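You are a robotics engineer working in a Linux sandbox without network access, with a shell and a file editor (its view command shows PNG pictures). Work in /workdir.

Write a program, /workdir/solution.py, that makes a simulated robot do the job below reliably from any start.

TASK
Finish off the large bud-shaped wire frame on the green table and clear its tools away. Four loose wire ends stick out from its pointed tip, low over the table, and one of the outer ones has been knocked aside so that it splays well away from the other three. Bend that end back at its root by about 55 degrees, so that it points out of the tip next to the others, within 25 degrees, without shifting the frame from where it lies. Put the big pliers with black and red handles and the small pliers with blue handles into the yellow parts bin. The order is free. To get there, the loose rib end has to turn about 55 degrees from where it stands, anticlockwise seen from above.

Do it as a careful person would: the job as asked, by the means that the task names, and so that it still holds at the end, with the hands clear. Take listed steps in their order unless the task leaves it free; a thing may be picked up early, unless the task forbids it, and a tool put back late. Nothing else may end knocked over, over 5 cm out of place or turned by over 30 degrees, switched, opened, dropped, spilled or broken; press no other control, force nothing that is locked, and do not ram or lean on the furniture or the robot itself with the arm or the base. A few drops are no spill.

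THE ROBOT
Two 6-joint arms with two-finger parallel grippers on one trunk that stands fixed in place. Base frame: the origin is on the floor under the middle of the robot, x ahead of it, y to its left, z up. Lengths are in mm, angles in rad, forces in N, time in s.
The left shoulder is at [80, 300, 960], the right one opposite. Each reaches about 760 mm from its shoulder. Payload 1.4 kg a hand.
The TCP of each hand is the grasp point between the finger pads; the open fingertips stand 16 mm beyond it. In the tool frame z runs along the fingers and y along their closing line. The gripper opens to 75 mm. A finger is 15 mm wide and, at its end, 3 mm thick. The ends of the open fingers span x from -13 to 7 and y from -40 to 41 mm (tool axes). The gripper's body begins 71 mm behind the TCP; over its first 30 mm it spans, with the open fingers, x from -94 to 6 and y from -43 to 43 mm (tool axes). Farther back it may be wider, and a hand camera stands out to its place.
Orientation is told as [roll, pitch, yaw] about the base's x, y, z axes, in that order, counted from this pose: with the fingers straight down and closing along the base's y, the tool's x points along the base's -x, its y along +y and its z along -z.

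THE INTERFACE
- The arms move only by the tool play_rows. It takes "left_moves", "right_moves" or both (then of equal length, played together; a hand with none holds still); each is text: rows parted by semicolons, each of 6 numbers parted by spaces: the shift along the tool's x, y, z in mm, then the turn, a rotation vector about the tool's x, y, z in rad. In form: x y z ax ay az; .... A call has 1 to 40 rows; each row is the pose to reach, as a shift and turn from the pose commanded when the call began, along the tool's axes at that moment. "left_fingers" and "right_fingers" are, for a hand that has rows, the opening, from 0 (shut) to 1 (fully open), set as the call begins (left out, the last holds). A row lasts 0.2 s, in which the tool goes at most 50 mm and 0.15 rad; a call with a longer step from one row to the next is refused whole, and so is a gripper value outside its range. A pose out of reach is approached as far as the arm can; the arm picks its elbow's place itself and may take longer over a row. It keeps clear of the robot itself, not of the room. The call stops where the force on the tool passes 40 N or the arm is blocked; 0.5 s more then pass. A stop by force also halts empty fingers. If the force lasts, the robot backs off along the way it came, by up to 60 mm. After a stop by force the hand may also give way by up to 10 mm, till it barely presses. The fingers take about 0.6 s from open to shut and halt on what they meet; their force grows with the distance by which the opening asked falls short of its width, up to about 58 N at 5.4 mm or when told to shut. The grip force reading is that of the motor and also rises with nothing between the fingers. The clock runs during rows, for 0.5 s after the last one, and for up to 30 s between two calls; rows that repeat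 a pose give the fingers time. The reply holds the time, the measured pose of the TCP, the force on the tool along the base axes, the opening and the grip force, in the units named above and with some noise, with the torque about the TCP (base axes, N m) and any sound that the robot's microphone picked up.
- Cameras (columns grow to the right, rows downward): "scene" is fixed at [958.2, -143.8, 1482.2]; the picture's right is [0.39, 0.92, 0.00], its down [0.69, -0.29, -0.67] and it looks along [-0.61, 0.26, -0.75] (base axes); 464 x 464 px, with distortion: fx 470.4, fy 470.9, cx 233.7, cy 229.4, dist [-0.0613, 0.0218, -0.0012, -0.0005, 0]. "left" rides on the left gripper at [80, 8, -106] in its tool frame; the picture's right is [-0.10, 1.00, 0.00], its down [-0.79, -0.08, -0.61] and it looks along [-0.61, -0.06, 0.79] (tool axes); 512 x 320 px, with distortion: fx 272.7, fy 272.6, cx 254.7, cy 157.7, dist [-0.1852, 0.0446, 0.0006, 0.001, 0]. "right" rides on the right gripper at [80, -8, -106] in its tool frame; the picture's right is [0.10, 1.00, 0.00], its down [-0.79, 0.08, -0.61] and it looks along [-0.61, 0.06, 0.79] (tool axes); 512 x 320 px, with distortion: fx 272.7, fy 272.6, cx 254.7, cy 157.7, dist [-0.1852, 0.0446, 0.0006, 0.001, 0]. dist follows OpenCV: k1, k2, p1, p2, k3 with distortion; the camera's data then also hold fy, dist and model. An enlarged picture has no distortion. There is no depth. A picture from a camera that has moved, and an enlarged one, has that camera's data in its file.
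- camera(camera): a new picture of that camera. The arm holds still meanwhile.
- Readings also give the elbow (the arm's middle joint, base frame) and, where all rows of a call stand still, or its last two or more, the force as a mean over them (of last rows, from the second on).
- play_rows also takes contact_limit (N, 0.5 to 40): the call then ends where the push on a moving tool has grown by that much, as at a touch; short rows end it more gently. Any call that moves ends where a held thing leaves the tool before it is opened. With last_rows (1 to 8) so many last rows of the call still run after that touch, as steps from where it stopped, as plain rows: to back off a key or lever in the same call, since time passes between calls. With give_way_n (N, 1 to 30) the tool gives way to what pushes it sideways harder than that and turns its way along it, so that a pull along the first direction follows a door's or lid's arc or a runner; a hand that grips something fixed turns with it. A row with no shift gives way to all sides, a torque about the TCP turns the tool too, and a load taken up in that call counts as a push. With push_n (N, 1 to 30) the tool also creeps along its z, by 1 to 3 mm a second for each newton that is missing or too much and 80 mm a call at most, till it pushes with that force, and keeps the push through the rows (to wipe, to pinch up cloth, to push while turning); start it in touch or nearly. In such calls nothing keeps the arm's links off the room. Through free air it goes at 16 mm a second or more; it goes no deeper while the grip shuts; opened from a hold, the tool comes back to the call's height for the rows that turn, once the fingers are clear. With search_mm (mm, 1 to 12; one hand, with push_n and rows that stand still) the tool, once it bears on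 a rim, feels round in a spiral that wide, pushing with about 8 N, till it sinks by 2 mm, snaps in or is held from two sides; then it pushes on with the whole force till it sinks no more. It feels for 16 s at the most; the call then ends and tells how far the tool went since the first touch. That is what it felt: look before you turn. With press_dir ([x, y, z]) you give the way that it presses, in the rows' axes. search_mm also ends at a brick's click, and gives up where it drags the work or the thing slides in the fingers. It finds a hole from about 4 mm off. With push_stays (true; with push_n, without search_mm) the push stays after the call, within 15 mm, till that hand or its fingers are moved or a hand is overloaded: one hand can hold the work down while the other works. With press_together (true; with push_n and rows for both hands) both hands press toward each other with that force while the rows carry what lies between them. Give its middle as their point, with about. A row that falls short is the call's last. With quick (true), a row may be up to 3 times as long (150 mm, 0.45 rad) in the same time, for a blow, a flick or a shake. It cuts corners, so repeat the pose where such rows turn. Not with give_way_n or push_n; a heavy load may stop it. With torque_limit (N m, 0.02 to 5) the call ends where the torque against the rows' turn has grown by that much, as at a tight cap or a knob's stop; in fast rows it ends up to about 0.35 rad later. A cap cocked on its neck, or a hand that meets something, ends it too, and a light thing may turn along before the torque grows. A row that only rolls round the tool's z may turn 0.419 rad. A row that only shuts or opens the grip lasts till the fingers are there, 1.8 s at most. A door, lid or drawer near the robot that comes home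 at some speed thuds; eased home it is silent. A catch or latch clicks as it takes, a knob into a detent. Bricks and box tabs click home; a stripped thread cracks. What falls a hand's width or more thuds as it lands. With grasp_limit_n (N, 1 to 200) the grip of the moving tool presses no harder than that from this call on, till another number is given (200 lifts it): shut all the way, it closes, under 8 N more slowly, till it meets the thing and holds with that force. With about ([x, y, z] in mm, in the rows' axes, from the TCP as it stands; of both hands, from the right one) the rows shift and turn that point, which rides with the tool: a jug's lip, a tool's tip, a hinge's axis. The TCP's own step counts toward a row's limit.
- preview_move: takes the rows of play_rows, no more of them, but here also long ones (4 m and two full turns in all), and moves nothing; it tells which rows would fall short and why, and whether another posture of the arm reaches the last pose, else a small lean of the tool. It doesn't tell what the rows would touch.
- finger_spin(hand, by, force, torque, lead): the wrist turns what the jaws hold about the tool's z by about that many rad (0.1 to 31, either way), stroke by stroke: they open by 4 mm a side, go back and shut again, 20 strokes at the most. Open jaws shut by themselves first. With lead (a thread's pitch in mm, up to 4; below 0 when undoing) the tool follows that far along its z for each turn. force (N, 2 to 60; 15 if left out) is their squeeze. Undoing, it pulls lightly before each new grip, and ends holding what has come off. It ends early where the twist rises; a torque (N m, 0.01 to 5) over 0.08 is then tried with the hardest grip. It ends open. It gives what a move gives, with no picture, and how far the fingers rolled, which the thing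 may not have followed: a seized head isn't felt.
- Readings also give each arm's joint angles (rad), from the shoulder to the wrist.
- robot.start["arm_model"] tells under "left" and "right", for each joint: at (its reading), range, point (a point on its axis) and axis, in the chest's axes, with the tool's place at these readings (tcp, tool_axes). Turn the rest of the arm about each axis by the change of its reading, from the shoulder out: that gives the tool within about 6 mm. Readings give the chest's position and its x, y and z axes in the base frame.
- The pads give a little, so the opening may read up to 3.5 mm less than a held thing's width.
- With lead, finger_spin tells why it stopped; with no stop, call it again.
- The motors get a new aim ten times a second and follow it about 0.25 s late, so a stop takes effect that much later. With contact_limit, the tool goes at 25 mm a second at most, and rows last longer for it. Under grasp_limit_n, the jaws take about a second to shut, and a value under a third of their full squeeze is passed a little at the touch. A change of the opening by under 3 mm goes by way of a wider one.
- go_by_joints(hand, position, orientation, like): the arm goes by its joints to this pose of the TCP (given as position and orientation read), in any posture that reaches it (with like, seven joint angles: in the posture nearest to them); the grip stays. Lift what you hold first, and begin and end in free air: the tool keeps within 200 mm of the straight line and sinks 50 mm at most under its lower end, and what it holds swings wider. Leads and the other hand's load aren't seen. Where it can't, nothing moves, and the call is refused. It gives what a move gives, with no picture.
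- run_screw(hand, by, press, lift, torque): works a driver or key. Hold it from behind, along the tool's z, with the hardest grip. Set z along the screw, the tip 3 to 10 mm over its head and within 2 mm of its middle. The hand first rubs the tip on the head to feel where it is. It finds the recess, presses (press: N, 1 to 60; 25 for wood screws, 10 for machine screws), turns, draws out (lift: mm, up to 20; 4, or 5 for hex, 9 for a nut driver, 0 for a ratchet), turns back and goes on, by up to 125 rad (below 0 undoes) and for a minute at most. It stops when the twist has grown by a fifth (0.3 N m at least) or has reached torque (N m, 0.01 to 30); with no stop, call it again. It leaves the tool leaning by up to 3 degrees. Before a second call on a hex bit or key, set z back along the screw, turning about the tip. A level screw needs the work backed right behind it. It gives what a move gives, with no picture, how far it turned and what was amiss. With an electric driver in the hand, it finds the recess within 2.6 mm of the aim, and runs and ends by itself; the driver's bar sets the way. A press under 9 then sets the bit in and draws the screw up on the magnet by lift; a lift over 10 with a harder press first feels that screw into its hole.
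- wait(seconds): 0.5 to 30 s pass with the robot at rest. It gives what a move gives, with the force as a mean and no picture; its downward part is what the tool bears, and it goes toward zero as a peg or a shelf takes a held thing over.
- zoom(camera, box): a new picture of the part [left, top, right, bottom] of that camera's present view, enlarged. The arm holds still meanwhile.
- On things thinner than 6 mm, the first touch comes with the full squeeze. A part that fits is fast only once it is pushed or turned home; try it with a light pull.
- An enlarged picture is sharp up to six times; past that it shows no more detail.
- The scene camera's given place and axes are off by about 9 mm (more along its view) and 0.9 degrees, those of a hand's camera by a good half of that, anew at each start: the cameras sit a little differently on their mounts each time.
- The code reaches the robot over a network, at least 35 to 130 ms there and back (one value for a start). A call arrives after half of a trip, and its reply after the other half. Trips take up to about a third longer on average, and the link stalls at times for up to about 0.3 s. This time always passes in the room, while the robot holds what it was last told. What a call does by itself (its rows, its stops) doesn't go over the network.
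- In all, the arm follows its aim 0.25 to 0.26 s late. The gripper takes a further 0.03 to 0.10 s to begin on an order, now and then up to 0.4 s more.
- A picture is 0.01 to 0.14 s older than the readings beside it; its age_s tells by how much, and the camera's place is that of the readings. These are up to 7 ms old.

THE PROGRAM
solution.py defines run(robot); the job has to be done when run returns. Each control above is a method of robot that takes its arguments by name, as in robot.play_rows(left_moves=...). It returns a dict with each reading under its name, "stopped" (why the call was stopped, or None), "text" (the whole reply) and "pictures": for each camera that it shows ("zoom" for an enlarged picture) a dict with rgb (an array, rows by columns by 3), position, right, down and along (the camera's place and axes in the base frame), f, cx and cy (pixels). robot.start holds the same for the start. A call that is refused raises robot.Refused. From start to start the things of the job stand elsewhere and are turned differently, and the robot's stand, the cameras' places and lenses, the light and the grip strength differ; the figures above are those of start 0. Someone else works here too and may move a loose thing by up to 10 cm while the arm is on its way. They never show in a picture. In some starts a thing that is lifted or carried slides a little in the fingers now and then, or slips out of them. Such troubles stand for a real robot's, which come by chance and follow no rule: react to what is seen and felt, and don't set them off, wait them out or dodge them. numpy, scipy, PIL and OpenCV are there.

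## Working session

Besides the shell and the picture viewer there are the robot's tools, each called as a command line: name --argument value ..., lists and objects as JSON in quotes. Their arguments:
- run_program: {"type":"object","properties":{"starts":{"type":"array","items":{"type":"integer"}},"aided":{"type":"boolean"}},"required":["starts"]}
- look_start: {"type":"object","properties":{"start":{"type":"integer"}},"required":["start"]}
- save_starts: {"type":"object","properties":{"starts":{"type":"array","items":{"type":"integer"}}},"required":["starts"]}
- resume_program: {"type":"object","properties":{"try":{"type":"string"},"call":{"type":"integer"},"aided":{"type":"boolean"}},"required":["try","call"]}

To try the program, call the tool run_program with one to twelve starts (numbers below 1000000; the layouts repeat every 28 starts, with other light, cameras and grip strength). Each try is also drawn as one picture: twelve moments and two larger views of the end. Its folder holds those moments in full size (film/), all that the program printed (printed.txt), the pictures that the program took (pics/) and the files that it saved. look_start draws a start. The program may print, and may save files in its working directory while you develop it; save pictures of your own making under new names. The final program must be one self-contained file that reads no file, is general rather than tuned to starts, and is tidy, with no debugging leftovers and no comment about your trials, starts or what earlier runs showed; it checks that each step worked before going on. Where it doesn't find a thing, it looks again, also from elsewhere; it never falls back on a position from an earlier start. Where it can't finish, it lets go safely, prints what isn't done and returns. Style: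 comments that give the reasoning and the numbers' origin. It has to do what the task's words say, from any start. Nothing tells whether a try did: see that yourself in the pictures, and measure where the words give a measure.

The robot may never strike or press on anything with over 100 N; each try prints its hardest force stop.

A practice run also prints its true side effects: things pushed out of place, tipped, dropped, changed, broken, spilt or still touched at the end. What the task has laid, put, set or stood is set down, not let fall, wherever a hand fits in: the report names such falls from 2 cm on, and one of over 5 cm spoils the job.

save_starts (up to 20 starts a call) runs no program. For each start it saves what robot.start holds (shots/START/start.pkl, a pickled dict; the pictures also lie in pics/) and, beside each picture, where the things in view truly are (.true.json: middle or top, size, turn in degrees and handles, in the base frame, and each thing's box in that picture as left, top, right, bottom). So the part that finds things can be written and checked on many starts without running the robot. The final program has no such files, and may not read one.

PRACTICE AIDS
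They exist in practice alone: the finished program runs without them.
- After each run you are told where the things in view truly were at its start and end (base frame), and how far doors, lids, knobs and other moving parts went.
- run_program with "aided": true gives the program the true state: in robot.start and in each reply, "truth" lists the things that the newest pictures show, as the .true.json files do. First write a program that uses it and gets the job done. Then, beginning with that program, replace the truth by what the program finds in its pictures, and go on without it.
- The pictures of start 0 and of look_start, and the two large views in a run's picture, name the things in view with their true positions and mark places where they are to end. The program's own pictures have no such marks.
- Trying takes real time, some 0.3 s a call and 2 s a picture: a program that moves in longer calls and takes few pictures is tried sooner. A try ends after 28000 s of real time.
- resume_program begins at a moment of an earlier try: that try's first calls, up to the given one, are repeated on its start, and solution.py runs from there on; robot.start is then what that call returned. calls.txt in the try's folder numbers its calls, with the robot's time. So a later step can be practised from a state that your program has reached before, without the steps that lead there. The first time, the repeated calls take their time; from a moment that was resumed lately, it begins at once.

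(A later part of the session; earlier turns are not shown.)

```bash
cd /workdir/dev/src; cat d_arm.py e_room.py f_move.py
```

```text
# ---------------------------------------------------------------- the arms' build

# Read off robot.start["arm_model"]: a turning base, three joints in the arm's upright plane,
# a joint that leans the hand out of that plane, and a roll.
UPPER_ARM, FOREARM, WRIST_LINK, SHOULDER_OUT, ELBOW_CRANK = 264.0, 252.3, 73.9, 20.0, 0.240
HUB = np.array([-43.7, 0.0, -166.5])  # where the last two axes meet, in the tool's axes
LOWEST = np.array([-2.58, -1.53, 0.45, -1.53, -1.53, -2.05])  # the elbow stays short of straight
HIGHEST = np.array([3.01, 2.05, 3.05, 1.53, 1.53, 2.05])
OPEN = 75.0


def joints_for(base, T):
    """Joint angles that give the poses T; out of reach, the elbow is straight."""
    R = T[..., :3, :3]
    hub = T[..., :3, 3] + R @ HUB - base
    swing = np.arctan2(hub[..., 1], hub[..., 0])
    local = turn(Z, -swing) @ R
    pitch = np.arctan2(local[..., 0, 2], local[..., 2, 2]) % (2 * np.pi)
    local = turn(Y, -pitch) @ local
    lean = np.arcsin(np.clip(local[..., 1, 2], -1, 1))
    roll = np.arctan2(-local[..., 0, 1], local[..., 0, 0])
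    out = np.hypot(hub[..., 0], hub[..., 1]) - SHOULDER_OUT - WRIST_LINK * np.sin(pitch)
    up = hub[..., 2] - WRIST_LINK * np.cos(pitch)
    fold = np.arccos(np.clip((out ** 2 + up ** 2 - UPPER_ARM ** 2 - FOREARM ** 2)
                             / (2 * UPPER_ARM * FOREARM), -1, 1))
    shoulder = np.arctan2(out, up) - np.arctan2(FOREARM * np.sin(fold),
                                                UPPER_ARM + FOREARM * np.cos(fold))
    elbow = fold + ELBOW_CRANK
    return np.stack([swing, shoulder, elbow, pitch - shoulder - elbow, lean, roll], -1)


def chain(base, q):
    """For joint angles: the tool's pose, a point on each joint's axis, and the axes."""
    swing, shoulder, elbow, wrist, lean, roll = np.moveaxis(q, -1, 0)
    plane = turn(Z, swing)
    out, side = plane[..., 0], plane[..., 1]
    points = [base + 0 * out, base + SHOULDER_OUT * out]
    for length, slope in ((UPPER_ARM, shoulder), (FOREARM, shoulder + elbow - ELBOW_CRANK),
                          (WRIST_LINK, shoulder + elbow + wrist)):
        link = plane @ turn(Y, slope)
        points.append(points[-1] + length * link[..., 2])
    R = link @ turn(X, -lean) @ turn(Z, roll)
    axes = [plane[..., 2], side, side, side, link[..., 0], R[..., 2]]
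    return pose(points[-1] - R @ HUB, R), np.stack(points + points[-1:], -2), np.stack(axes, -2)


def joint_room(q):
    """How far the tightest joint is from its limit."""
    return np.minimum(q - LOWEST, HIGHEST - q).min(-1)


def hand_balls():
    """The shut hand as balls in the tool's axes, measured in pictures of it: x, y, z, radius, and
    the share of the opening by which the ball moves along y. A finger is a flat pad that tapers
    from its root (x -92 to 6, 24 mm thick, at z -45) to its tip."""
    edges = [[(6, 2, 16), (6, 2, -45)], [(-12, 2, 16), (-50, 2, -25), (-92, 2, -45)],
             [(-3, 3, 16), (-8, 12, -15), (-12, 24, -45)], [(6, 24, -50), (-92, 24, -50)],
             [(-25, 14, -25), (-60, 18, -42)]]
    finger = np.vstack([along_line(edge, 11) for edge in edges])
    body = grid(np.linspace(-84, -4, 6), np.linspace(-33, 33, 5), [-68, -82])
    motor, bracket = [(-44, 0, -105), (-44, 0, -130)], grid(np.linspace(-10, 70, 7), [0], [-120])
    parts = [(finger, 1, 0.5), (finger * [1, -1, 1], 1, -0.5), (body, 11, 0), (motor, 33, 0),
             (bracket, 10, 0), (grid([88], [-16, 0, 16], [-116]), 17, 0)]
    return np.array([[*point, radius, share] for points, radius, share in parts
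                     for point in points])


HAND = hand_balls()


def arm_balls(base, q):
    """The wrist's motors and the two long links as balls, in the base frame."""
    _, points, axes = chain(base, q)
    shoulder, elbow, wrist, hub = (points[..., k, :] for k in (1, 2, 3, 4))
    balls = [(hub - s * axes[..., 4, :], 36) for s in (0, 25)]
    balls += [(wrist + s * axes[..., 3, :], 38) for s in (-15, 15)] + [((hub + wrist) / 2, 42)]
    balls += [(wrist + s * (elbow - wrist), 45) for s in (0.2, 0.4, 0.6, 0.8, 1)]
    balls += [((shoulder + elbow) / 2, 50)]
    return np.stack([centre for centre, _ in balls], -2), np.array([r for _, r in balls])


class Misreading:
    """How a hand's true pose differs from the read one, learnt from views of the frame.

    Most of it acts as fixed offsets of the six joints (about 0.035 rad, for the 2 to 6 degrees
    that the hand is off by), of the arm's base (12 mm, as the scene camera placed the frame) and
    of the camera on its mount. The rest changes smoothly with posture. Both are one Gaussian
    process, whose value is the twist from the read pose to the true one."""

    SPREAD = np.array([0.035] * 6 + [12, 12, 5] + [0.008] * 3 + [1.5] * 3)
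    REST = np.array([0.007] * 3 + [2.5] * 3)

    def __init__(self, base):
        self.base = base
        self.poses, self.twists, self.noises = np.zeros((0, 4, 4)), np.zeros(0), []

    def levers(self, T):
        _, points, axes = chain(self.base, joints_for(self.base, T))
        J = np.zeros((len(T), 15, 6))
        J[:, :6] = np.concatenate([axes, np.cross(axes, T[:, None, :3, 3] - points)], -1)
        J[:, 6:9, 3:] = np.eye(3)
        J[:, 9:12, :3] = J[:, 12:, 3:] = np.swapaxes(T[:, :3, :3], 1, 2)
        return (np.swapaxes(J, 1, 2) * self.SPREAD).reshape(-1, 15)

    def covariance(self, A, B):
        apart = (A[:, None, :3] - B[None, :, :3]) / [1, 1, 1, 150]
        alike = np.exp(-(apart ** 2).sum((2, 3)) / 2)
        return self.levers(A) @ self.levers(B).T + np.kron(alike, np.diag(self.REST ** 2))

    def learn(self, read, true, noise):
        self.poses = np.r_[self.poses, read[None]]
        self.twists = np.r_[self.twists, twist_between(read, true)]
        self.noises.append(noise)
        self.inverse = np.linalg.inv(self.covariance(self.poses, self.poses)
                                     + block_diag(*self.noises))

    def twist(self, T):
        if not self.noises:
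            return np.zeros(T.shape[:-2] + (6,))
        weights = self.inverse @ self.twists
        twists = self.covariance(T.reshape(-1, 4, 4), self.poses) @ weights
        return twists.reshape(T.shape[:-2] + (6,))

    def doubt(self, T):
        """The standard deviations of the twist at one pose."""
        left = self.covariance(T[None], T[None])
        if self.noises:
            shared = self.covariance(T[None], self.poses)
            left = left - shared @ self.inverse @ shared.T
        return np.sqrt(np.diag(left))

    def true(self, read):
        return nudged(read, self.twist(read))

    def read(self, true):
        return nudged(true, -self.twist(nudged(true, -self.twist(true))))


# ---------------------------------------------------------------- what is in the way

FIELD_CORNER, FIELD_STEP = np.array([-300.0, -354.0, 0.0]), 6.0
BIN_HALF = np.array([75.0, 117.5])
BIN_HEIGHT, BIN_FRONT, BIN_FLOOR = 125.0, 72.0, TABLE + 4
BIN_WALLS = [((71.5, 0, 0), (3.5, 117.5, BIN_HEIGHT)), ((0, 114, 0), (75, 3.5, BIN_HEIGHT)),
             ((0, -114, 0), (75, 3.5, BIN_FRONT))]


def box_distance(points, middle, half):
    beyond = np.abs(points - middle) - half
    return np.linalg.norm(np.maximum(beyond, 0), axis=-1) + np.minimum(beyond.max(-1), 0)


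def inside_of(T, points):
    """Points of the base frame in the axes of T."""
    return (points - T[:3, 3]) @ T[:3, :3]


def frame_field():
    """Distances from the frame's hull and its three neat ends, on a grid 80 mm wider than it."""
    faces = ConvexHull(np.vstack(RIB_LINES)).equations.astype(np.float32)
    ends = cKDTree(wire_points(NEAT_ENDS)[0])
    layers = []
    for x in range(101):
        points = FIELD_CORNER + FIELD_STEP * grid([x], range(106), range(65))
        hull = (points.astype(np.float32) @ faces[:, :3].T + faces[:, 3]).max(1)
        layers.append(np.minimum(hull, ends.query(points)[0] - 1).reshape(106, 65))
    return np.array(layers, np.float32)


class Room:
    """The things on the table, as far as they have been found."""

    def __init__(self):
        self.frame = self.bin = self.end = None
        self.posts = []
        self.field = frame_field()

    def frame_distance(self, points):
        cells = (inside_of(self.frame, points) - FIELD_CORNER) / FIELD_STEP
        return ndimage.map_coordinates(self.field, np.moveaxis(cells, -1, 0), order=1,
                                       mode="nearest")

    def bin_distance(self, points):
        if self.bin is None:
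            return np.full(points.shape[:-1], np.inf)
        local = inside_of(self.bin, points)
        local[..., 0] = np.abs(local[..., 0])
        return np.min([box_distance(local, *wall) for wall in BIN_WALLS], 0)

    def distance(self, points):
        """Distance from all that stands on the table."""
        distance = np.minimum(self.frame_distance(points), self.bin_distance(points))
        if self.end is not None:
            wire = cKDTree(carry(self.frame, along_line(end_corners(self.end), 3)))
            distance = np.minimum(distance, wire.query(points, distance_upper_bound=150)[0] - 1)
        for middle, half in self.posts:
            distance = np.minimum(distance, box_distance(points, middle, half))
        return distance


# ---------------------------------------------------------------- moving an arm

def blend(base, A, B, step):
    """Poses after A up to B: the TCP goes straight, and the tool turns as evenly moving joints
    would turn it, which keeps the wrist within its range."""
    a, b = joints_for(base, A), joints_for(base, B)
    shift = B[:3, 3] - A[:3, 3]
    count = int(max(np.linalg.norm(shift), 250 * np.linalg.norm(b - a)) / step) + 1
    share = np.arange(1, count + 1)[:, None] / count
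    return pose(A[:3, 3] + share * shift, chain(base, a + share * (b - a))[0][:, :3, :3])


class Arm:
    """One arm with its hand and camera. Poses are true ones unless they are called read."""

    def __init__(self, robot, name, room):
        self.robot, self.name, self.room = robot, name, room
        self.side = 1 if name == "left" else -1
        self.base = np.array([60, 300 * self.side, 0]) + np.array(robot.start["chest position"])
        self.misreading = Misreading(self.base)
        self.reply = robot.start
        self.opening = OPEN
        self.load = np.zeros((0, 5))
        self.fingers = np.eye(4)  # the fingers' true place, in the tool axes that the camera has
        self.sense = np.zeros(6)

    def reading(self, name):
        return np.array(self.reply[f"{self.name}_{name}"], float)

    @property
    def read_pose(self):
        axes = Rotation.from_euler("xyz", self.reading("orientation")).as_matrix()
        return pose(self.reading("position"), axes * [-1, 1, -1])

    @property
    def pose(self):
        return self.true(self.read_pose)

    def true(self, read):
        return self.misreading.true(read) @ self.fingers

    def read(self, true):
        return self.misreading.read(true @ np.linalg.inv(self.fingers))

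    def reach(self, T):
        return joint_room(joints_for(self.base, self.read(T)))

    def balls(self, T, opening=None):
        """Centres (base frame) and radii of balls that stand for hand, load and arm."""
        hand = np.vstack([HAND, self.load])
        spread = np.multiply.outer(self.opening if opening is None else opening, hand[:, 4:] * Y)
        centres, radii = arm_balls(self.base, joints_for(self.base, T))
        return (np.concatenate([carry(T, hand[:, :3] + spread), centres], -2),
                np.r_[hand[:, 3], radii])

    def clearance(self, T, opening=None):
        centres, radii = self.balls(T, opening)
        return (np.minimum(self.room.distance(centres), centres[..., 2] - TABLE) - radii).min(-1)

    def roominess(self, T, opening=None):
        """Like clearance, but the fingertips, whose place is best known, may come twice as near."""
        centres, radii = self.balls(T, opening)
        gaps = np.minimum(self.room.distance(centres), centres[..., 2] - TABLE) - radii
        return (gaps * np.where(radii < 2, 2, 1)).min(-1)

    def with_friction(self, read_poses):
        """A joint trails its command by a fixed angle, so one that turns back stands still for
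        twice that. Returns the poses with that much added, and each joint's last direction.
        Measured in free air: 3 to 4 mrad, and 25 mrad for each metre of reach at the shoulder."""
        q = joints_for(self.base, np.r_[self.read_pose[None], read_poses])
        senses = [self.sense]
        for step in np.diff(q, axis=0):
            senses.append(np.clip(senses[-1] + step / 0.0015, -1, 1))
        trail = np.tile([0.003, 0, 0.004, 0.003, 0.003, 0.003], (len(read_poses), 1))
        trail[:, 1] = 0.025e-3 * np.linalg.norm((read_poses[:, :3, 3] - self.base)[:, :2], axis=1)
        return chain(self.base, q[1:] + trail * (senses[1:] - self.sense))[0], senses[-1]

    def play(self, read_poses, **options):
        """Go through read poses; returns why the arm stopped early, if it did."""
        origin = self.read_pose
        read_poses, self.sense = self.with_friction(read_poses)
        if "opening" in options:
            self.opening = options.pop("opening")
            options[f"{self.name}_fingers"] = self.opening / OPEN
        # In 20 rows the tool turns by less than a half turn, so rotation vectors stay smooth.
        for first in range(0, len(read_poses), 20):
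            rows = np.linalg.inv(origin) @ read_poses[first:first + 20]
            text = "; ".join(" ".join(f"{n:.4f}" for n in row)
                             for row in np.c_[rows[:, :3, 3], rotvec(rows[:, :3, :3])])
            self.reply = self.robot.play_rows(**{f"{self.name}_moves": text}, **options)
            if self.reply["stopped"]:
                return self.reply["stopped"]
            origin = origin @ rows[-1]
        return None

    def glide(self, *goals, step=20.0, **options):
        """Straight through the goals, with no regard to the room, and a last row at rest."""
        stops = np.r_[self.read_pose[None], self.read(np.array(goals))]
        rows = np.vstack([blend(self.base, a, b, step) for a, b in zip(stops, stops[1:])])
        return self.play(np.r_[rows, rows[-1:]], **options)

    def edge_to(self, goal, step=6.0, **options):
        """A short, exact move. Turning the shoulder back a little is a matter of luck (10 mm of
        dead band), so then the elbow and the wrist do its part, at the price of a slight tilt."""
        now, read = joints_for(self.base, self.read_pose), self.read(goal)
        q = joints_for(self.base, read)
        back = q[1] - now[1]
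        if back * self.sense[1] < 0:
            _, points, axes = chain(self.base, q)
            effect = np.c_[np.cross(axes, read[:3, 3] - points), 40 * axes][1:4].T
            shares = np.linalg.lstsq(effect[:, 1:], effect[:, 0] * back, rcond=None)[0]
            if np.linalg.norm(effect @ np.r_[-back, shares]) < 2:
                q[1:4] += np.r_[-back, shares]
        rows = chain(self.base, np.linspace(now, q, len(blend(self.base, self.read_pose, read, step)) + 1))[0]
        return self.play(np.r_[rows[1:], rows[-1:]], **options)

    def settle(self, goal, within=1.5):
        """Repeat the remaining step till the TCP is there."""
        for _ in range(4):
            if np.linalg.norm((self.pose - goal)[:3, 3]) < within or self.edge_to(goal):
                return

    def grip(self, opening, **options):
        return self.play(np.array([self.read_pose] * 3), opening=opening, **options)

    def way_to(self, goal, margin):
        """The shortest way by random stops that keeps the margin; close to its ends it need only
        be as clear as they are. A leg is tested only once it is part of the shortest way."""
        ends = np.array([self.pose, goal])
        clear, least_reach = self.clearance(ends), min(self.reach(ends).min() - 0.02, 0)

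        def free(poses):
            gone = np.linalg.norm(poses[:, None, :3, 3] - ends[:, :3, 3], axis=-1)
            needed = np.minimum(margin, (clear - 0.2 * np.abs(clear) - 2 + 0.15 * gone).min(1))
            return (self.reach(poses) > least_reach) & (self.clearance(poses) > needed)

        share = np.clip(DICE.uniform(-0.4, 1.4, (600, 1)), 0, 1)
        q, places = joints_for(self.base, ends), ends[:, :3, 3]
        axes = chain(self.base, q[0] + share * (q[1] - q[0]))[0][:, :3, :3]
        offsets = DICE.normal(0.4 * Z, 1, (600, 3)) * DICE.uniform(20, 130, (600, 1))
        stops = pose(places[0] + share * (places[1] - places[0]) + offsets, axes)
        stops = np.r_[ends, stops[free(stops)][:90]]
        read, tested = self.read(stops), set()
        lengths = 40 + np.linalg.norm(stops[:, None, :3, 3] - stops[:, :3, 3], axis=-1)
        lengths -= 0.3 * np.minimum(self.clearance(stops), 100) * (np.arange(len(stops)) > 1)
        while len(tested) < 700:
            before, way = dijkstra(lengths, indices=0, return_predecessors=True)[1], [1]
            while way[0] > 0:
                way.insert(0, before[way[0]])
            if way[0] < 0:
                break
            for leg in set(zip(way, way[1:])) - tested:
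                tested.add(leg)
                if not free(self.true(blend(self.base, *read[list(leg)], 14))).all():
                    lengths[leg] = np.inf
                    break
            else:
                return stops[way[1:]]
        raise Trouble(f"the {self.name} arm finds no free way")

    def go(self, goal, margin=30.0, **options):
        stopped = self.glide(*self.way_to(goal, margin), **options)
        if stopped:
            raise Trouble(f"the {self.name} arm was stopped on its way: {stopped}")
```

```bash
cd /workdir/dev/src; cat g_see.py h_bend.py
```

```text
# ---------------------------------------------------------------- looking

def zoomed(robot, name, camera, points, least):
    """An enlarged view round the points, of at least that share of the picture's width."""
    lens = robot.start["pictures"][name]
    local = inside_of(camera, points)
    flat = local[:, :2] / np.maximum(local[:, 2:], 20)
    squared = np.minimum(dot(flat, flat), 1.5)[:, None]
    k1, k2 = lens["dist"][:2]
    pixels = flat * (1 + k1 * squared + k2 * squared ** 2) * lens["f"] + [lens["cx"], lens["cy"]]
    size = np.array(lens["rgb"].shape[1::-1])
    low, high = np.clip([pixels.min(0), pixels.max(0)], 0, size)
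    half = size * np.clip(((high - low) / size).max(), least, 0.98) / 2
    middle = np.clip((low + high) / 2, half, size - half - 1)
    box = [int(n) for n in np.r_[middle - half, middle + half]]
    return View(robot.zoom(camera=name, box=box)["pictures"]["zoom"])


def frame_wires(frame):
    return carry(frame, WIRE), WIRE_WAY @ frame[:3, :3].T


def find_frame(robot, wide):
    """The frame's pose, and the correction that puts the scene camera right relative to it."""
    view = View(wide)
    wires = Wires(view, 800)
    contrast = wires.contrast(2.5)
    places = grid(np.arange(450, 900, 6), np.arange(-150, 400, 6), [TABLE])
    for yaws in np.radians([0]), np.radians(np.arange(-40, 41, 4)):
        guesses = []
        for yaw in yaws:
            points = WIRE[::6] @ turn(Z, yaw).T
            score = sample(contrast, view.project(places[:, None] + points)[0]).mean(1)
            for _ in range(5):
                best = places[score.argmax()]
                score[np.linalg.norm(places - best, axis=1) < 15] = -1
                frame = lying(*best[:2], yaw)
                guesses.append((*wires.align(*frame_wires(frame), view.pose)[:2], frame))
        for _, camera, frame in sorted(guesses, key=lambda guess: -guess[0])[:2]:
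            close = zoomed(robot, "scene", view.pose, carry(frame, WIRE), 0.3)
            close_wires = Wires(close, 800)
            lens = np.linalg.inv(view.pose) @ close.pose
            share, camera, _ = close_wires.align(*frame_wires(frame), camera @ lens)
            share, camera, _ = close_wires.align(*frame_wires(frame), camera)
            print("scene share", round(share, 2))
            if share > 0.2:
                # The picture fixes the camera relative to the frame. Of the base frame it says
                # nothing, so keep the camera's given place and heading over the table.
                camera = camera @ np.linalg.inv(lens)
                back = pose(0 * Z, turn(Z, twist_between(camera, view.pose)[2]))
                back[:2, 3] = (view.pose - back @ camera)[:2, 3]
                return back @ frame, back @ camera @ np.linalg.inv(view.pose)
    return None


def register(view, frame, doubt):
    """Lay the frame's model on a view whose pose is in doubt by that twist. Returns the seen
    wires, the camera's true pose and the information on it, or None."""
    points, ways = frame_wires(frame)
    pixels, depth = view.project(points)
    half = np.array(view.rgb.shape[1::-1]) / 2
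    near = (depth > 50) & (np.abs(pixels - half) < half + 0.1 * view.f).all(1)
    if near.sum() < 200:
        return None
    points, ways, depth = points[near], ways[near], depth[near]
    distance = np.percentile(depth, 30)
    wires = Wires(view, distance)
    tilt = np.linalg.norm(doubt[:3])
    reach = min(1.5 * tilt + 1.5 * np.linalg.norm(doubt[3:]) / distance, 0.2)
    contrast = wires.contrast(2.5)
    sight = unit(points.mean(0) - view.pose[:3, 3])
    results = [wires.align(points, ways, view.pose)]
    for roll in np.radians([0] if tilt < 0.02 else np.arange(-6, 7, 2)):
        rolled = nudged(view.pose, np.r_[roll * sight, 0, 0, 0])
        for part in points[depth < 1.2 * distance], points[::2]:
            results.append(wires.align(points, ways, wires.slide(part, rolled, reach, contrast)))
    share, camera, information = wires.align(points, ways, max(results, key=lambda r: r[0])[1])
    print("reg %.2f" % share, np.round(twist_between(view.pose, camera) * ([57] * 3 + [1] * 3), 1))
    return (wires, camera, information) if share > 0.25 else None


class Eye:
    """A hand's camera. Each look at the frame also teaches the arm where it truly is."""

    def __init__(self, arm):
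        self.arm, self.room = arm, arm.room
        self.mount = np.linalg.inv(arm.read_pose) @ View(arm.robot.start["pictures"][arm.name]).pose

    @property
    def camera(self):
        return self.arm.misreading.true(self.arm.read_pose) @ self.mount

    def look(self):
        """The whole picture, placed where the camera truly is."""
        arm = self.arm
        view = View(arm.robot.camera(camera=arm.name)["pictures"][arm.name])
        view.pose = self.camera
        return view

    def study(self, points, least=0.4, frame_moved=False):
        """The wires round these points, in a view that the frame has placed; None if it doesn't
        show. Only an enlarged picture is sharp enough for that. If the frame may have moved,
        the view tells where to; otherwise it tells where the arm is."""
        arm, frame = self.arm, self.room.frame
        view = zoomed(arm.robot, arm.name, self.camera, points, least)
        mount = np.linalg.inv(arm.read_pose) @ view.pose
        view.pose = arm.misreading.true(arm.read_pose) @ mount
        doubt = arm.misreading.doubt(arm.read_pose) + frame_moved * np.repeat([0.02, 5], 3)
        found = register(view, frame, doubt)
        if not found:
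            return None
        wires, camera, information = found
        if frame_moved:
            moved = view.pose @ np.linalg.inv(camera) @ frame
            self.room.frame = lying(0, 0, heading(moved))
            self.room.frame[:2, 3] = (carry(moved, ROOT) - carry(self.room.frame, ROOT))[0, :2]
        else:
            # The camera's twist, told about the TCP, with 0.1 degrees and 0.5 mm for the model.
            shift = np.eye(6)
            shift[3:, :3] = np.cross(arm.pose[:3, 3] - camera[:3, 3], np.eye(3))
            noise = (shift @ np.linalg.inv(information + 1e-4 * np.eye(6)) @ shift.T
                     + np.diag(np.repeat([0.002, 0.5], 3) ** 2))
            arm.misreading.learn(arm.read_pose, camera @ np.linalg.inv(mount), noise)
        return wires, np.linalg.inv(frame) @ camera

    def find_fingers(self):
        """The camera sits some millimetres off its given place; the fingers show by how much.
        Only they change between two pictures with different openings. Slide their outline in
        space till it has the change inside and none outside."""
        arm = self.arm
        tips = grid([-3], [-55, 55], [-10, 35])
        views, outlines = [], []
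        # The camera sees a finger bounded by its pad's far edge, its back and its tip.
        edge = np.vstack([np.linspace((2, 0, 16), (-12, 0, 15), 8),
                          np.linspace((4, 3.6, 12), (4, 7, -10), 8), [(4, 1.5, 16)] * 4])
        outward = np.repeat([(0, -1.2, 0), (0, 1.2, 0), (0, 0, 2)], (8, 8, 4), 0)
        for opening in OPEN, 20:
            arm.grip(opening)
            views.append(zoomed(arm.robot, arm.name, self.mount, tips, 0.3))
            half = Y * arm.reading("grip_width") / 2
            outlines += [[(edge + s * outward + half) * [1, side, 1] for s in (1, -1)]
                         for side in (1, -1)]
        first, second = (blur(view.rgb, 0.8) for view in views)
        change = np.clip(np.linalg.norm(first - second, axis=2) / 30, 0, 1)
        shift = np.zeros(3)
        for steps in np.arange(-15, 15.1, 1.5), np.arange(-2, 2.1, 0.4):
            shifts = shift + grid(steps, steps, steps)
            points = np.array(outlines) + shifts[:, None, None, None]
            values = sample(change, views[0].project(points, self.mount)[0]).mean(-1)
            contrast = values[..., 1] - values[..., 0]
            best = contrast.sum(1).argmax()
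            shift = shifts[best]
        print("fingers", shift, contrast[best])
        arm.fingers = pose(shift)
        return contrast[best].mean() > 0.3

    def vantages(self, target, distance, margin, count=3000):
        """Free poses from which the target shows just past the fingertips, the nearest first."""
        arm, dice = self.arm, DICE
        swing = np.arctan2(*(target - arm.base)[1::-1])
        axes = (turn(Z, dice.normal(swing, 0.4, count)) @ turn(Y, np.pi - dice.uniform(-0.2, 1.3, count))
                @ turn(X, dice.normal(0, 0.3, count)) @ turn(Z, dice.uniform(-1.8, 1.8, count)))
        rays = unit(np.c_[dice.uniform(-0.4, 0.4, count), dice.uniform(-0.35, -0.1, count), np.ones(count)])
        seen = carry(self.mount, rays * dice.uniform(*distance, (count, 1)))
        poses = pose(target - dot(axes, seen[:, None]), axes)
        poses = poses[(arm.reach(poses) > 0.1) & (poses[:, 0, 3] > 230)]
        poses = poses[arm.clearance(poses) > margin]
        travel = joints_for(arm.base, poses) - joints_for(arm.base, arm.pose)
        return poses[np.argsort(np.linalg.norm(travel, axis=1))]


# ---------------------------------------------------------------- bending the wire end

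PAD_POINT = np.array([-7.0, 0.0, 0.0])  # 13 mm or more inside every edge of the pad
PIVOT = np.array([28.0, -19.0, 0.0])  # the frame stands on its belly, and turns about this point
PAD_FRICTION = 0.8
LAST_DEPTH = -4.0
GOAL_TURN, LAG = np.radians([53, 4])
STROKE_PRICE = 4
SPEED = 4


def pad_axes(shape):
    """Axes of a pad that lies flat against the wire's last link, square to its path: x down the
    hinge, y against the push, z towards the root."""
    corners = end_corners(shape)
    way = unit(corners[3] - corners[2])
    push = unit(np.cross(HINGE, way))
    return np.array([np.cross(push, way), -push, -way]).T


def touch(shape, axes, depth):
    """Lay the +y finger's pad against the wire, its middle that deep along it from the tip. For
    each of the tool's axes: the TCP's place if the fingers were shut, the gap that the wire takes
    up, and the moment that turns the frame, as a multiple of the one that bends the root."""
    corners = end_corners(shape)
    wire = along_line(corners[:0:-1], 2)
    inward, back = pad_axes(shape)[:, 2], axes[:, :, 1]
    middle = corners[3] + np.outer(depth, inward)
    x, y, z = np.moveaxis((wire - middle[:, None]) @ axes + PAD_POINT, -1, 0)
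    y = np.where((x < 7) & (z < 17) & (x > z - 29), y, np.nan)
    first, behind = np.nanargmax(y, 1), np.nanmax(y, 1)[:, None] + 1
    # The wire's tip bears on the pad's face, any other point of it on an edge of the pad.
    normal = unit(np.outer((first > 0) * (back @ inward), inward) - back)
    force = normal - PAD_FRICTION * unit(inward - (normal @ inward)[:, None] * normal)
    bending = np.cross(wire[first] - ROOT, force) @ HINGE
    turning = np.cross(wire[first] - PIVOT, force) @ Z / np.maximum(bending, 1)
    return middle - axes @ PAD_POINT + behind * back, behind[:, 0] - np.nanmin(y, 1) + 1, turning


def stroke_poses(frame, shape, sweep, choices, steps):
    """A choice is the pad's dip towards the table, the fingers' swivel in its plane, the wire's
    slant to it half way, the gap, the depth at first, and the ways in and out. Gives the poses
    (one in free air at either end), and what speaks against each choice."""
    dip, swivel, slant, gap, depth, *ways = choices.T
    pad = pad_axes(shape + X * sweep / 2) @ turn(Z, dip)
    axes = pad @ turn(X, slant) @ turn(Y, swivel)
    back = axes[:, :, 1]
    places, taken, turning = map(np.array, zip(*(
        touch(shape + X * share * sweep, axes, depth + share * (LAST_DEPTH - depth))
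        for share in np.linspace(0, 1, steps))))
    places = places - gap[:, None] / 2 * back
    first, last = places[[0, -1]] + 5 * back
    way_in, way_out = (-(pad @ turn(Y, -way))[:, :, 0] * 32 for way in ways)
    places = np.array([first + way_in, first, *places[1:], last, last + way_out])
    against = (5 * np.maximum(turning[1:].max(0) - 1.5, 0)
               + (np.maximum(np.abs(dip) - 0.5, 0) / 0.15) ** 2
               + np.maximum(taken.max(0) + 12 - gap, 0) ** 2 + (14 - depth) / 4)
    stroke_poses.t = turning[1:].max(0)
    return frame @ pose(places, axes), against


def plan_stroke(arm, shape, sweep):
    def cost(choices):
        poses, against = stroke_poses(arm.room.frame, shape, sweep, choices, 3)
        able = np.flatnonzero((arm.reach(poses[2]) > 0.04) & (against < 60))
        able = able[arm.reach(poses[:, able]).min(0) > 0.04] if len(able) else able
        room = np.full(len(choices), -99.0)
        if len(able):
            room[able] = arm.roominess(poses[:, able], choices[able, 3]).min(0)
        return against + (np.maximum(22 - room, 0) / 4) ** 2
    return search(cost, [-0.5, 0, -0.8, 14, 2, 0, 0], [1, 1.3, 0.7, 50, 14, 1.4, 1.4], 5000, 8)


def fit_shape(sights, usual, low, high):
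    """The shape of the splayed end, with a turn between low and high, that best meets the wires
    in these views; and for each view, how much of it shows there (1 at the most). A point counts
    by the length that it shows, and not at all in front of a rib or where the cloth is hidden."""
    ribs = [cKDTree(unit(WIRE - camera[:3, 3])) for _, camera in sights]

    def evidence(shapes):
        corners = end_corners(shapes)
        links = np.diff(corners, axis=1)[:, 1:, None]
        points = (corners[:, 1:3, None] + links * np.linspace(0.08, 0.96, 9)[:, None])
        ways, points = unit(links + 0 * points).reshape(-1, 3), points.reshape(-1, 3)
        for (wires, camera), known in zip(sights, ribs):
            seen, fit, _, _ = wires.match(points, ways, camera, 1.2)
            rays = unit(points - camera[:3, 3])
            seen &= known.query(rays, distance_upper_bound=0.01)[0] > 0.01
            shown = seen * np.linalg.norm(np.cross(rays, ways), axis=1)
            yield (shown * (fit - 0.25) / 0.75).reshape(len(shapes), -1).mean(1)

    def cost(shapes):
        return 1.2 * np.abs(shapes - usual)[:, 1:].sum(1) - sum(evidence(shapes))
    shape, _ = search(cost, np.r_[low, usual[1:] - 0.3], np.r_[high, usual[1:] + 0.3], 8000)
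    return shape, np.ravel(list(evidence(shape[None])))


class Bender:
    """Bends the splayed end back with the right hand."""

    def __init__(self, eye):
        self.eye, self.arm, self.room = eye, eye.arm, eye.room
        self.stands, self.sights = [], []

    def study(self, **options):
        middle = carry(self.room.frame, ROOT + [-25, -25, 15])
        sight = self.eye.study(middle + 55 * grid([-1, 1], [-1, 1], [0]), **options)
        if sight:
            self.sights.append(sight)
        return sight

    def measure(self, less, more):
        usual = self.room.end
        shape, shares = fit_shape(self.sights, usual, usual[0] - less, usual[0] + more)
        print("shape", np.degrees(shape), shares * 10)
        self.room.end = shape

    def get_ready(self):
        """From afar first, as the hand may be off by some centimetres; then from two stands that
        see the wire from different sides."""
        arm, eye = self.arm, self.eye
        self.room.end = np.zeros(3)
        target = carry(self.room.frame, ROOT + [-25, -25, 15])[0]
        arm.go(eye.vantages(target, (380, 450), 50)[0], 50)
        self.study()
        eye.find_fingers()
        self.sights = []
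        for _ in range(6):
            stands = eye.vantages(target, (240, 320), 35)
            lines = unit(target - (stands @ eye.mount)[:, :3, 3])
            good = lines[:, 2] < -0.55
            for stand in self.stands:
                good &= lines @ unit(target - (stand @ eye.mount)[:3, 3]) < np.cos(0.5)
            if good.any():
                arm.go(stands[good][0], 35)
                if self.study():
                    self.stands.append(stands[good][0])
            if len(self.stands) == 2:
                break
        self.measure(0.2, 1.2)

    def review(self, sweep):
        """From the same stands again, where the arm's misreading is known."""
        self.sights = []
        for stand in self.stands[::-1]:
            self.arm.go(stand, 30)
            self.study(frame_moved=True)
        self.stands.reverse()
        self.measure(sweep + 0.1, 0.3)

    def stroke(self):
        arm, room = self.arm, self.room
        shape, room.end = room.end, None
        left = GOAL_TURN - shape[0]
        sweeps = [left / k for k in (1, 2, 3) if k == 1 or left / k > np.radians(12)]
        plans = [(*plan_stroke(arm, shape, sweep + LAG), sweep + LAG) for sweep in sweeps]
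        choice, price, sweep = min(plans, key=lambda plan: plan[1] + STROKE_PRICE * left / plan[2])
        poses = stroke_poses(room.frame, shape, sweep, choice[None], 3)[0][:, 0]
        print("plan %.0f deg price %.1f room %.0f t %.1f" % (np.degrees(sweep), price, arm.roominess(poses, choice[3]).min(), stroke_poses.t[0]), np.degrees(choice[:3]).round(), choice[3:])
        room.end = shape
        arm.grip(choice[3])
        backs = nudged(poses[0], np.c_[np.zeros((200, 3)), 45 * unit(DICE.normal(size=(200, 3)))])
        backs = backs[arm.reach(backs) > 0.03]
        arm.go(backs[arm.roominess(backs).argmax()], 25)
        self.study()
        arm.go(poses[0], 15, step=8)
        self.study()
        self.measure(0.06, 0.06)
        poses = stroke_poses(room.frame, room.end, sweep, choice[None], 2 + int(sweep * 70 / SPEED))[0][:, 0]
        arm.settle(poses[0], 2)
        arm.edge_to(nudged(poses[0], twist_between(poses[0], poses[1]) / 2), step=4)
        arm.edge_to(poses[1], step=4)
        arm.settle(poses[1], 3)
        print(" in", twist_between(poses[1], arm.pose)[3:], state(arm.robot))
        lag = np.zeros(6)
        for rows in np.array_split(poses[2:-2], int(sweep / np.radians(9)) + 1):
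            arm.play(arm.read(np.r_[rows, rows[-1:]]))
            lag += twist_between(arm.pose, rows[-1])
            print("   ", twist_between(arm.pose, rows[-1])[3:], lag[3:], state(arm.robot))
        arm.glide(*nudged(poses[-2:], -lag), step=8)
        print("   out", twist_between(arm.pose, poses[-1])[3:])
        room.end = room.end + X * sweep
        return sweep

    def bend(self):
        self.get_ready()
        for _ in range(5):
            if self.room.end[0] > GOAL_TURN - np.radians(12):
                return
            self.review(self.stroke())
            print("frame", self.room.frame[:2, 3], np.degrees(heading(self.room.frame)).round(1), state(self.arm.robot))
```

```bash
cd /workdir/dev; cat load.py xlib.py x6.py x7.py t_log.py mont.py; cat t_lim.py | head -40; ls ../shots | head -50; ls ../runs | tail -30
```

```text
import pickle,json,time,sys,glob
exec(''.join(open(f).read() for f in sorted(glob.glob('/workdir/dev/src/*.py'))))
np.set_printoptions(suppress=True,precision=2,linewidth=160)
def rd(r,h): return pose(r[h+'_position'],Rotation.from_euler('xyz',r[h+'_orientation']).as_matrix()@np.diag([-1.,1,-1]))
def truth(s):
    T={}
    for f in('scene','left','right'):
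        for t in json.load(open(f'/workdir/shots/{s}/pics/000_{f}.true.json'))['things']: T[t['name']]=t
    return T
_ff=frame_field(); frame_field=lambda:_ff
def layout(s):
    T={}
    for k in(s%28,s%28+28):
        if k<32: T.update(truth(k))
    if 'large wire frame' in T: C=np.array(T['large wire frame']['centre'][:2])
    elif 'thick wooden mandrel' in T: C=np.array(T['thick wooden mandrel']['centre'][:2])-[-196,396]
    else: C=np.array({2:(706,134),7:(732,126),12:(684,84),15:(732,96),22:(648,150),23:(666,144),10:(683,34)}[s%28],float)
    r=Room(); r.frame=lying(*C,0)
    if 'parts bin' in T: b=T['parts bin']; r.bin=lying(*b['centre'][:2],np.radians(b['yaw']))
    r.posts=[(np.r_[C+[-196,396],780],np.array([20,20,60])),(np.r_[C+[-66,516],805],np.array([87,87,85]))]
    return r,T,C
def pic(run,n):
    f=glob.glob(f'/workdir/runs/{run}/pics/{n:03d}_*.png')[-1]; d=json.load(open(f[:-4]+'.json'))
    d={k:np.array(v) if isinstance(v,list) else v for k,v in d.items()}; d['rgb']=cv2.imread(f)[...,::-1].copy(); return d

import pickle
np.set_printoptions(suppress=True,precision=1,linewidth=160)
def setup(robot):
    room=Room(); L,R=Arm(robot,'left',room),Arm(robot,'right',room)
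    T={t['name']:t for t in robot.start['truth']}
    room.frame,fix=find_frame(robot,robot.start['pictures']['scene'])
    if 'large wire frame' in T: C=np.array(T['large wire frame']['centre'][:2])
    elif 'thick wooden mandrel' in T: C=np.array(T['thick wooden mandrel']['centre'][:2])-[-196,396]
    else: C=room.frame[:2,3]
    d=room.frame[:2,3]-C
    print('frame',room.frame[:2,3],'off',d,np.degrees(heading(room.frame)).round(1))
    b=T['parts bin']; room.bin=room.frame@lying(*(b['centre'][:2]-C),np.radians(b['yaw']),0)
    room.posts=[(carry(room.frame,np.array([[-196,396,60.]]))[0],np.array([20,20,60]))]
    return room,L,R,T,C
def hinges(rep):
    return [(t['name'][10:],t['now']) for t in rep.get('truth',[]) if 'loose' in t['name'] and (abs(t['now'])>1 or t['name']=='loose rib end')]+[(t['centre'],t['yaw']) for t in rep.get('truth',[]) if t['name']=='large wire frame']
def state(robot):
    out={}
    for cam in('right',):
        for t in robot.camera(camera=cam).get('truth',[]):
            if 'loose' in t['name'] and abs(t['now'])>0.7: out[t['name'][14:]]=(round(55-t['now'],1),*map(int,t['pivot'])) if t['name']=='loose rib end' else t['now']
    return out
def prepare(robot):
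    room,L,arm,T,C=setup(robot); eye=Eye(arm)
    tip=carry(room.frame,np.array([[-30,-165,55.]]))[0]
    arm.glide(pose([330,-300,960],arm.pose[:3,:3]))
    room.end=np.zeros(3)
    box=tip+60*grid([-1,1],[-1,1],[0])
    for dist,margin,k in(((380,450),50,0),((260,330),40,0)):
        V=eye.vantages(tip,dist,margin)
        arm.go(V[0],margin); eye.study(box,0.4); eye.find_fingers()
    arm.C=tuple(int(c) for c in C); return room,L,arm,eye
LOG={'moves':[],'regs':[]}
_play=Arm.play
def _p(self,read_poses,**o):
    b=self.read_pose; s0=self.sense.copy(); cmd=self.with_friction(read_poses)[0][-1]; r=_play(self,read_poses,**o)
    LOG['moves'].append((self.name,b,read_poses[-1],cmd,self.read_pose,len(read_poses),s0,self.sense.copy())); return r
Arm.play=_p
_reg=register
def register(view,frame,doubt):
    import copy
    LOG['regs'].append((copy.copy(view),frame.copy(),doubt)); return _reg(view,frame,doubt)
def dump():
    def plain(o): return dict(o.__dict__) if isinstance(o,(View,Misreading)) else o
    pickle.dump({k:[tuple(plain(o) for o in e) for e in v] for k,v in LOG.items()},open('log.pkl','wb'))

def run(robot):
    try:
        room,L,arm,T,C=setup(robot); eye=Eye(arm)
        arm.glide(pose([330,-300,960],arm.pose[:3,:3]))
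        Bender(eye).bend()
    except Trouble as t: print('TROUBLE',t)
    finally: dump()

def run(robot):
    rec=[]; fing=[]
    orig=robot.play_rows
    class W:
        def __getattr__(s,k): return getattr(robot,k)
        def play_rows(s,**kw):
            r=orig(**kw); rec.append((kw,{k:v for k,v in r.items() if k not in('pictures','truth','text')})); return r
    rb=W()
    try:
        room,L,arm,T,C=setup(rb); eye=Eye(arm)
        arm.glide(pose([330,-300,960],arm.pose[:3,:3]))
        B=Bender(eye); room.end=np.zeros(3)
        target = carry(room.frame, ROOT + [-25, -25, 15])[0]
        arm.go(eye.vantages(target, (380, 450), 50)[0], 50); B.study()
        for k in range(2):
            st=eye.vantages(target,(240,320),35); lines = unit(target - (st @ eye.mount)[:, :3, 3]); st=st[lines[:,2]<-0.6]
            arm.go(st[k*len(st)//3],35); B.study()
            for o in (75,20) if k==0 else (20,75):
                arm.grip(o); v=zoomed(robot,'right',eye.mount,grid([-3],[-55,55],[-10,35]),0.3)
                fing.append((dict(v.__dict__),eye.mount,float(arm.reading('grip_width')),arm.read_pose))
        arm.grip(20); room.end=None
        choice,_=plan_stroke(arm,np.radians([20,0,0]),0.4)
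        P=stroke_poses(room.frame,np.radians([20,0,0]),0.4,choice[None],3)[0][0,0]; room.end=np.zeros(3)
        for off in([0,-70,50],[-40,-70,70]):
            G=nudged(P,np.r_[0,0,0,off])
            while arm.reach(G)<0.05: G[0,3]-=3
            arm.go(G,25); rec.append(None); G=arm.read_pose; at=np.zeros(3)
            for k in range(40):
                step=unit(DICE.normal(size=3)-at/15)*DICE.choice([2,5,10,16]); at+=step
                v=step@G[:3,:3]; n=int(np.linalg.norm(step)/4)+1
                rb.play_rows(right_moves='; '.join('%.3f %.3f %.3f 0 0 0'%tuple(v*min(i+1,n)/n) for i in range(n+1)))
            arm.reply=robot.wait(seconds=0.5); rec.append(None)
    finally: pickle.dump((rec,fing,{k:v for k,v in robot.start.items() if k not in('pictures','truth')}),open('ctl.pkl','wb'))
exec(open('/workdir/dev/load.py').read())
base=np.array([60,-300,960.])
L=pickle.load(open(f'/workdir/runs/{sys.argv[1]}/log.pkl','rb'))['moves']
for name,b,t,c,a,n,s0,s1 in L[int(sys.argv[2]):int(sys.argv[3])]:
    qb,qt,qc,qa=joints_for(base,np.array([b,t,c,a]))*1000
    print('n%2d'%n,' | '.join('%4.0f %4.0f %4.0f'%(qt[j]-qb[j],qc[j]-qb[j],qa[j]-qb[j]) for j in range(5)),'  err',(a-t)[:3,3].round(),'elbow %.2f'%(qa[2]/1000))
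import sys,cv2,numpy as np,glob
d=sys.argv[1]; cols=int(sys.argv[2]); k=float(sys.argv[3]); ims=[]
for n in sys.argv[4:]:
    f=glob.glob(f'{d}/{n}*')[0] if n.endswith('g') else glob.glob(f'{d}/pics/{int(n):03d}_*.png')[0]
    im=cv2.imread(f); im=cv2.resize(im,(int(512*k),int(320*k))) if im.shape[1]>im.shape[0] else cv2.copyMakeBorder(cv2.resize(im,(int(320*k),)*2),0,0,0,int(512*k)-int(320*k),0)
    cv2.putText(im,n,(3,14),0,.5,(255,255,0)); ims.append(im)
while len(ims)%cols: ims.append(ims[0]*0)
cv2.imwrite('/workdir/viz/a.png',np.vstack([np.hstack(ims[i:i+cols]) for i in range(0,len(ims),cols)]))
from load import *
class Rb: pass
def mk(s):
    r,T,C=layout(s); rb=Rb(); rb.start=pickle.load(open('/workdir/shots/0/start.pkl','rb')); return Arm(rb,'right',r),r,C
def lim(s,att,a=0,gap=18):
    arm,r,C=mk(s); dip,sw,sl=np.radians(att[:3]); fi=np.array([att[3]])
    axes=(pad_axes([np.radians(a),0,0])@turn(Z,dip)@turn(X,sl)@turn(Y,sw)@turn(Z,np.pi*(fi[0]<0)))[None]
    p=fork_places([np.radians(a),0,0],axes,fi)
    P=(r.frame@pose(p[0]-(fi*(gap/2-5))[:,None]*axes[:,:,1],axes))[0]
    c,rad=arm.balls(P,gap); out=[]
    for nm,d in(('frame',r.frame_distance(c)),('bin',r.bin_distance(c)),('table',c[:,2]-720)):
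        d=d-rad
        for cls,m in(('f',rad<2),('b',rad>2)):
            k=np.where(m,d,999).argmin()
            if d[k]<25: out.append('%s %d tool%s'%(nm,d[k],inside_of(P,c[k]).round().astype(int).tolist())+(' fr%s'%inside_of(r.frame,c[k]).round().astype(int).tolist() if nm=='frame' else ''))
    print(s,att,'taken %.0f reach %.2f'%(p[1][0],arm.reach(P)),' | '.join(out))
if __name__=='__main__':
  for att in([25,50,0,1],[25,60,0,1],[35,55,0,1],[25,35,0,1],[15,35,-40,1],[25,50,-20,1],[0,10,-40,1],[25,90,0,1],[25,90,0,-1]): lim(13,att)
  for att in([-25,5,-40,1],[0,10,-40,1],[15,35,-40,1],[35,45,0,1]): lim(6,att)
  for s in range(28): print(s,layout(s)[2],end=' ')
0
1
10
11
12
13
14
15
16
17
18
19
2
20
21
22
23
24
25
26
27
28
29
3
30
31
4
5
6
7
8
9
006_start25
006_start27
006_start3
006_start4
007_start11
007_start4
008_start13
009_start13
009_start6
010_start13
011_start13
012_start13
012_start4
013_start13
013_start4
013_start6
014_start13
014_start4
014_start6
015_start13
015_start19
015_start4
015_start8
016_start4
016_start6
017_start4
017_start6
018_start4
018_start6
018_start9
```

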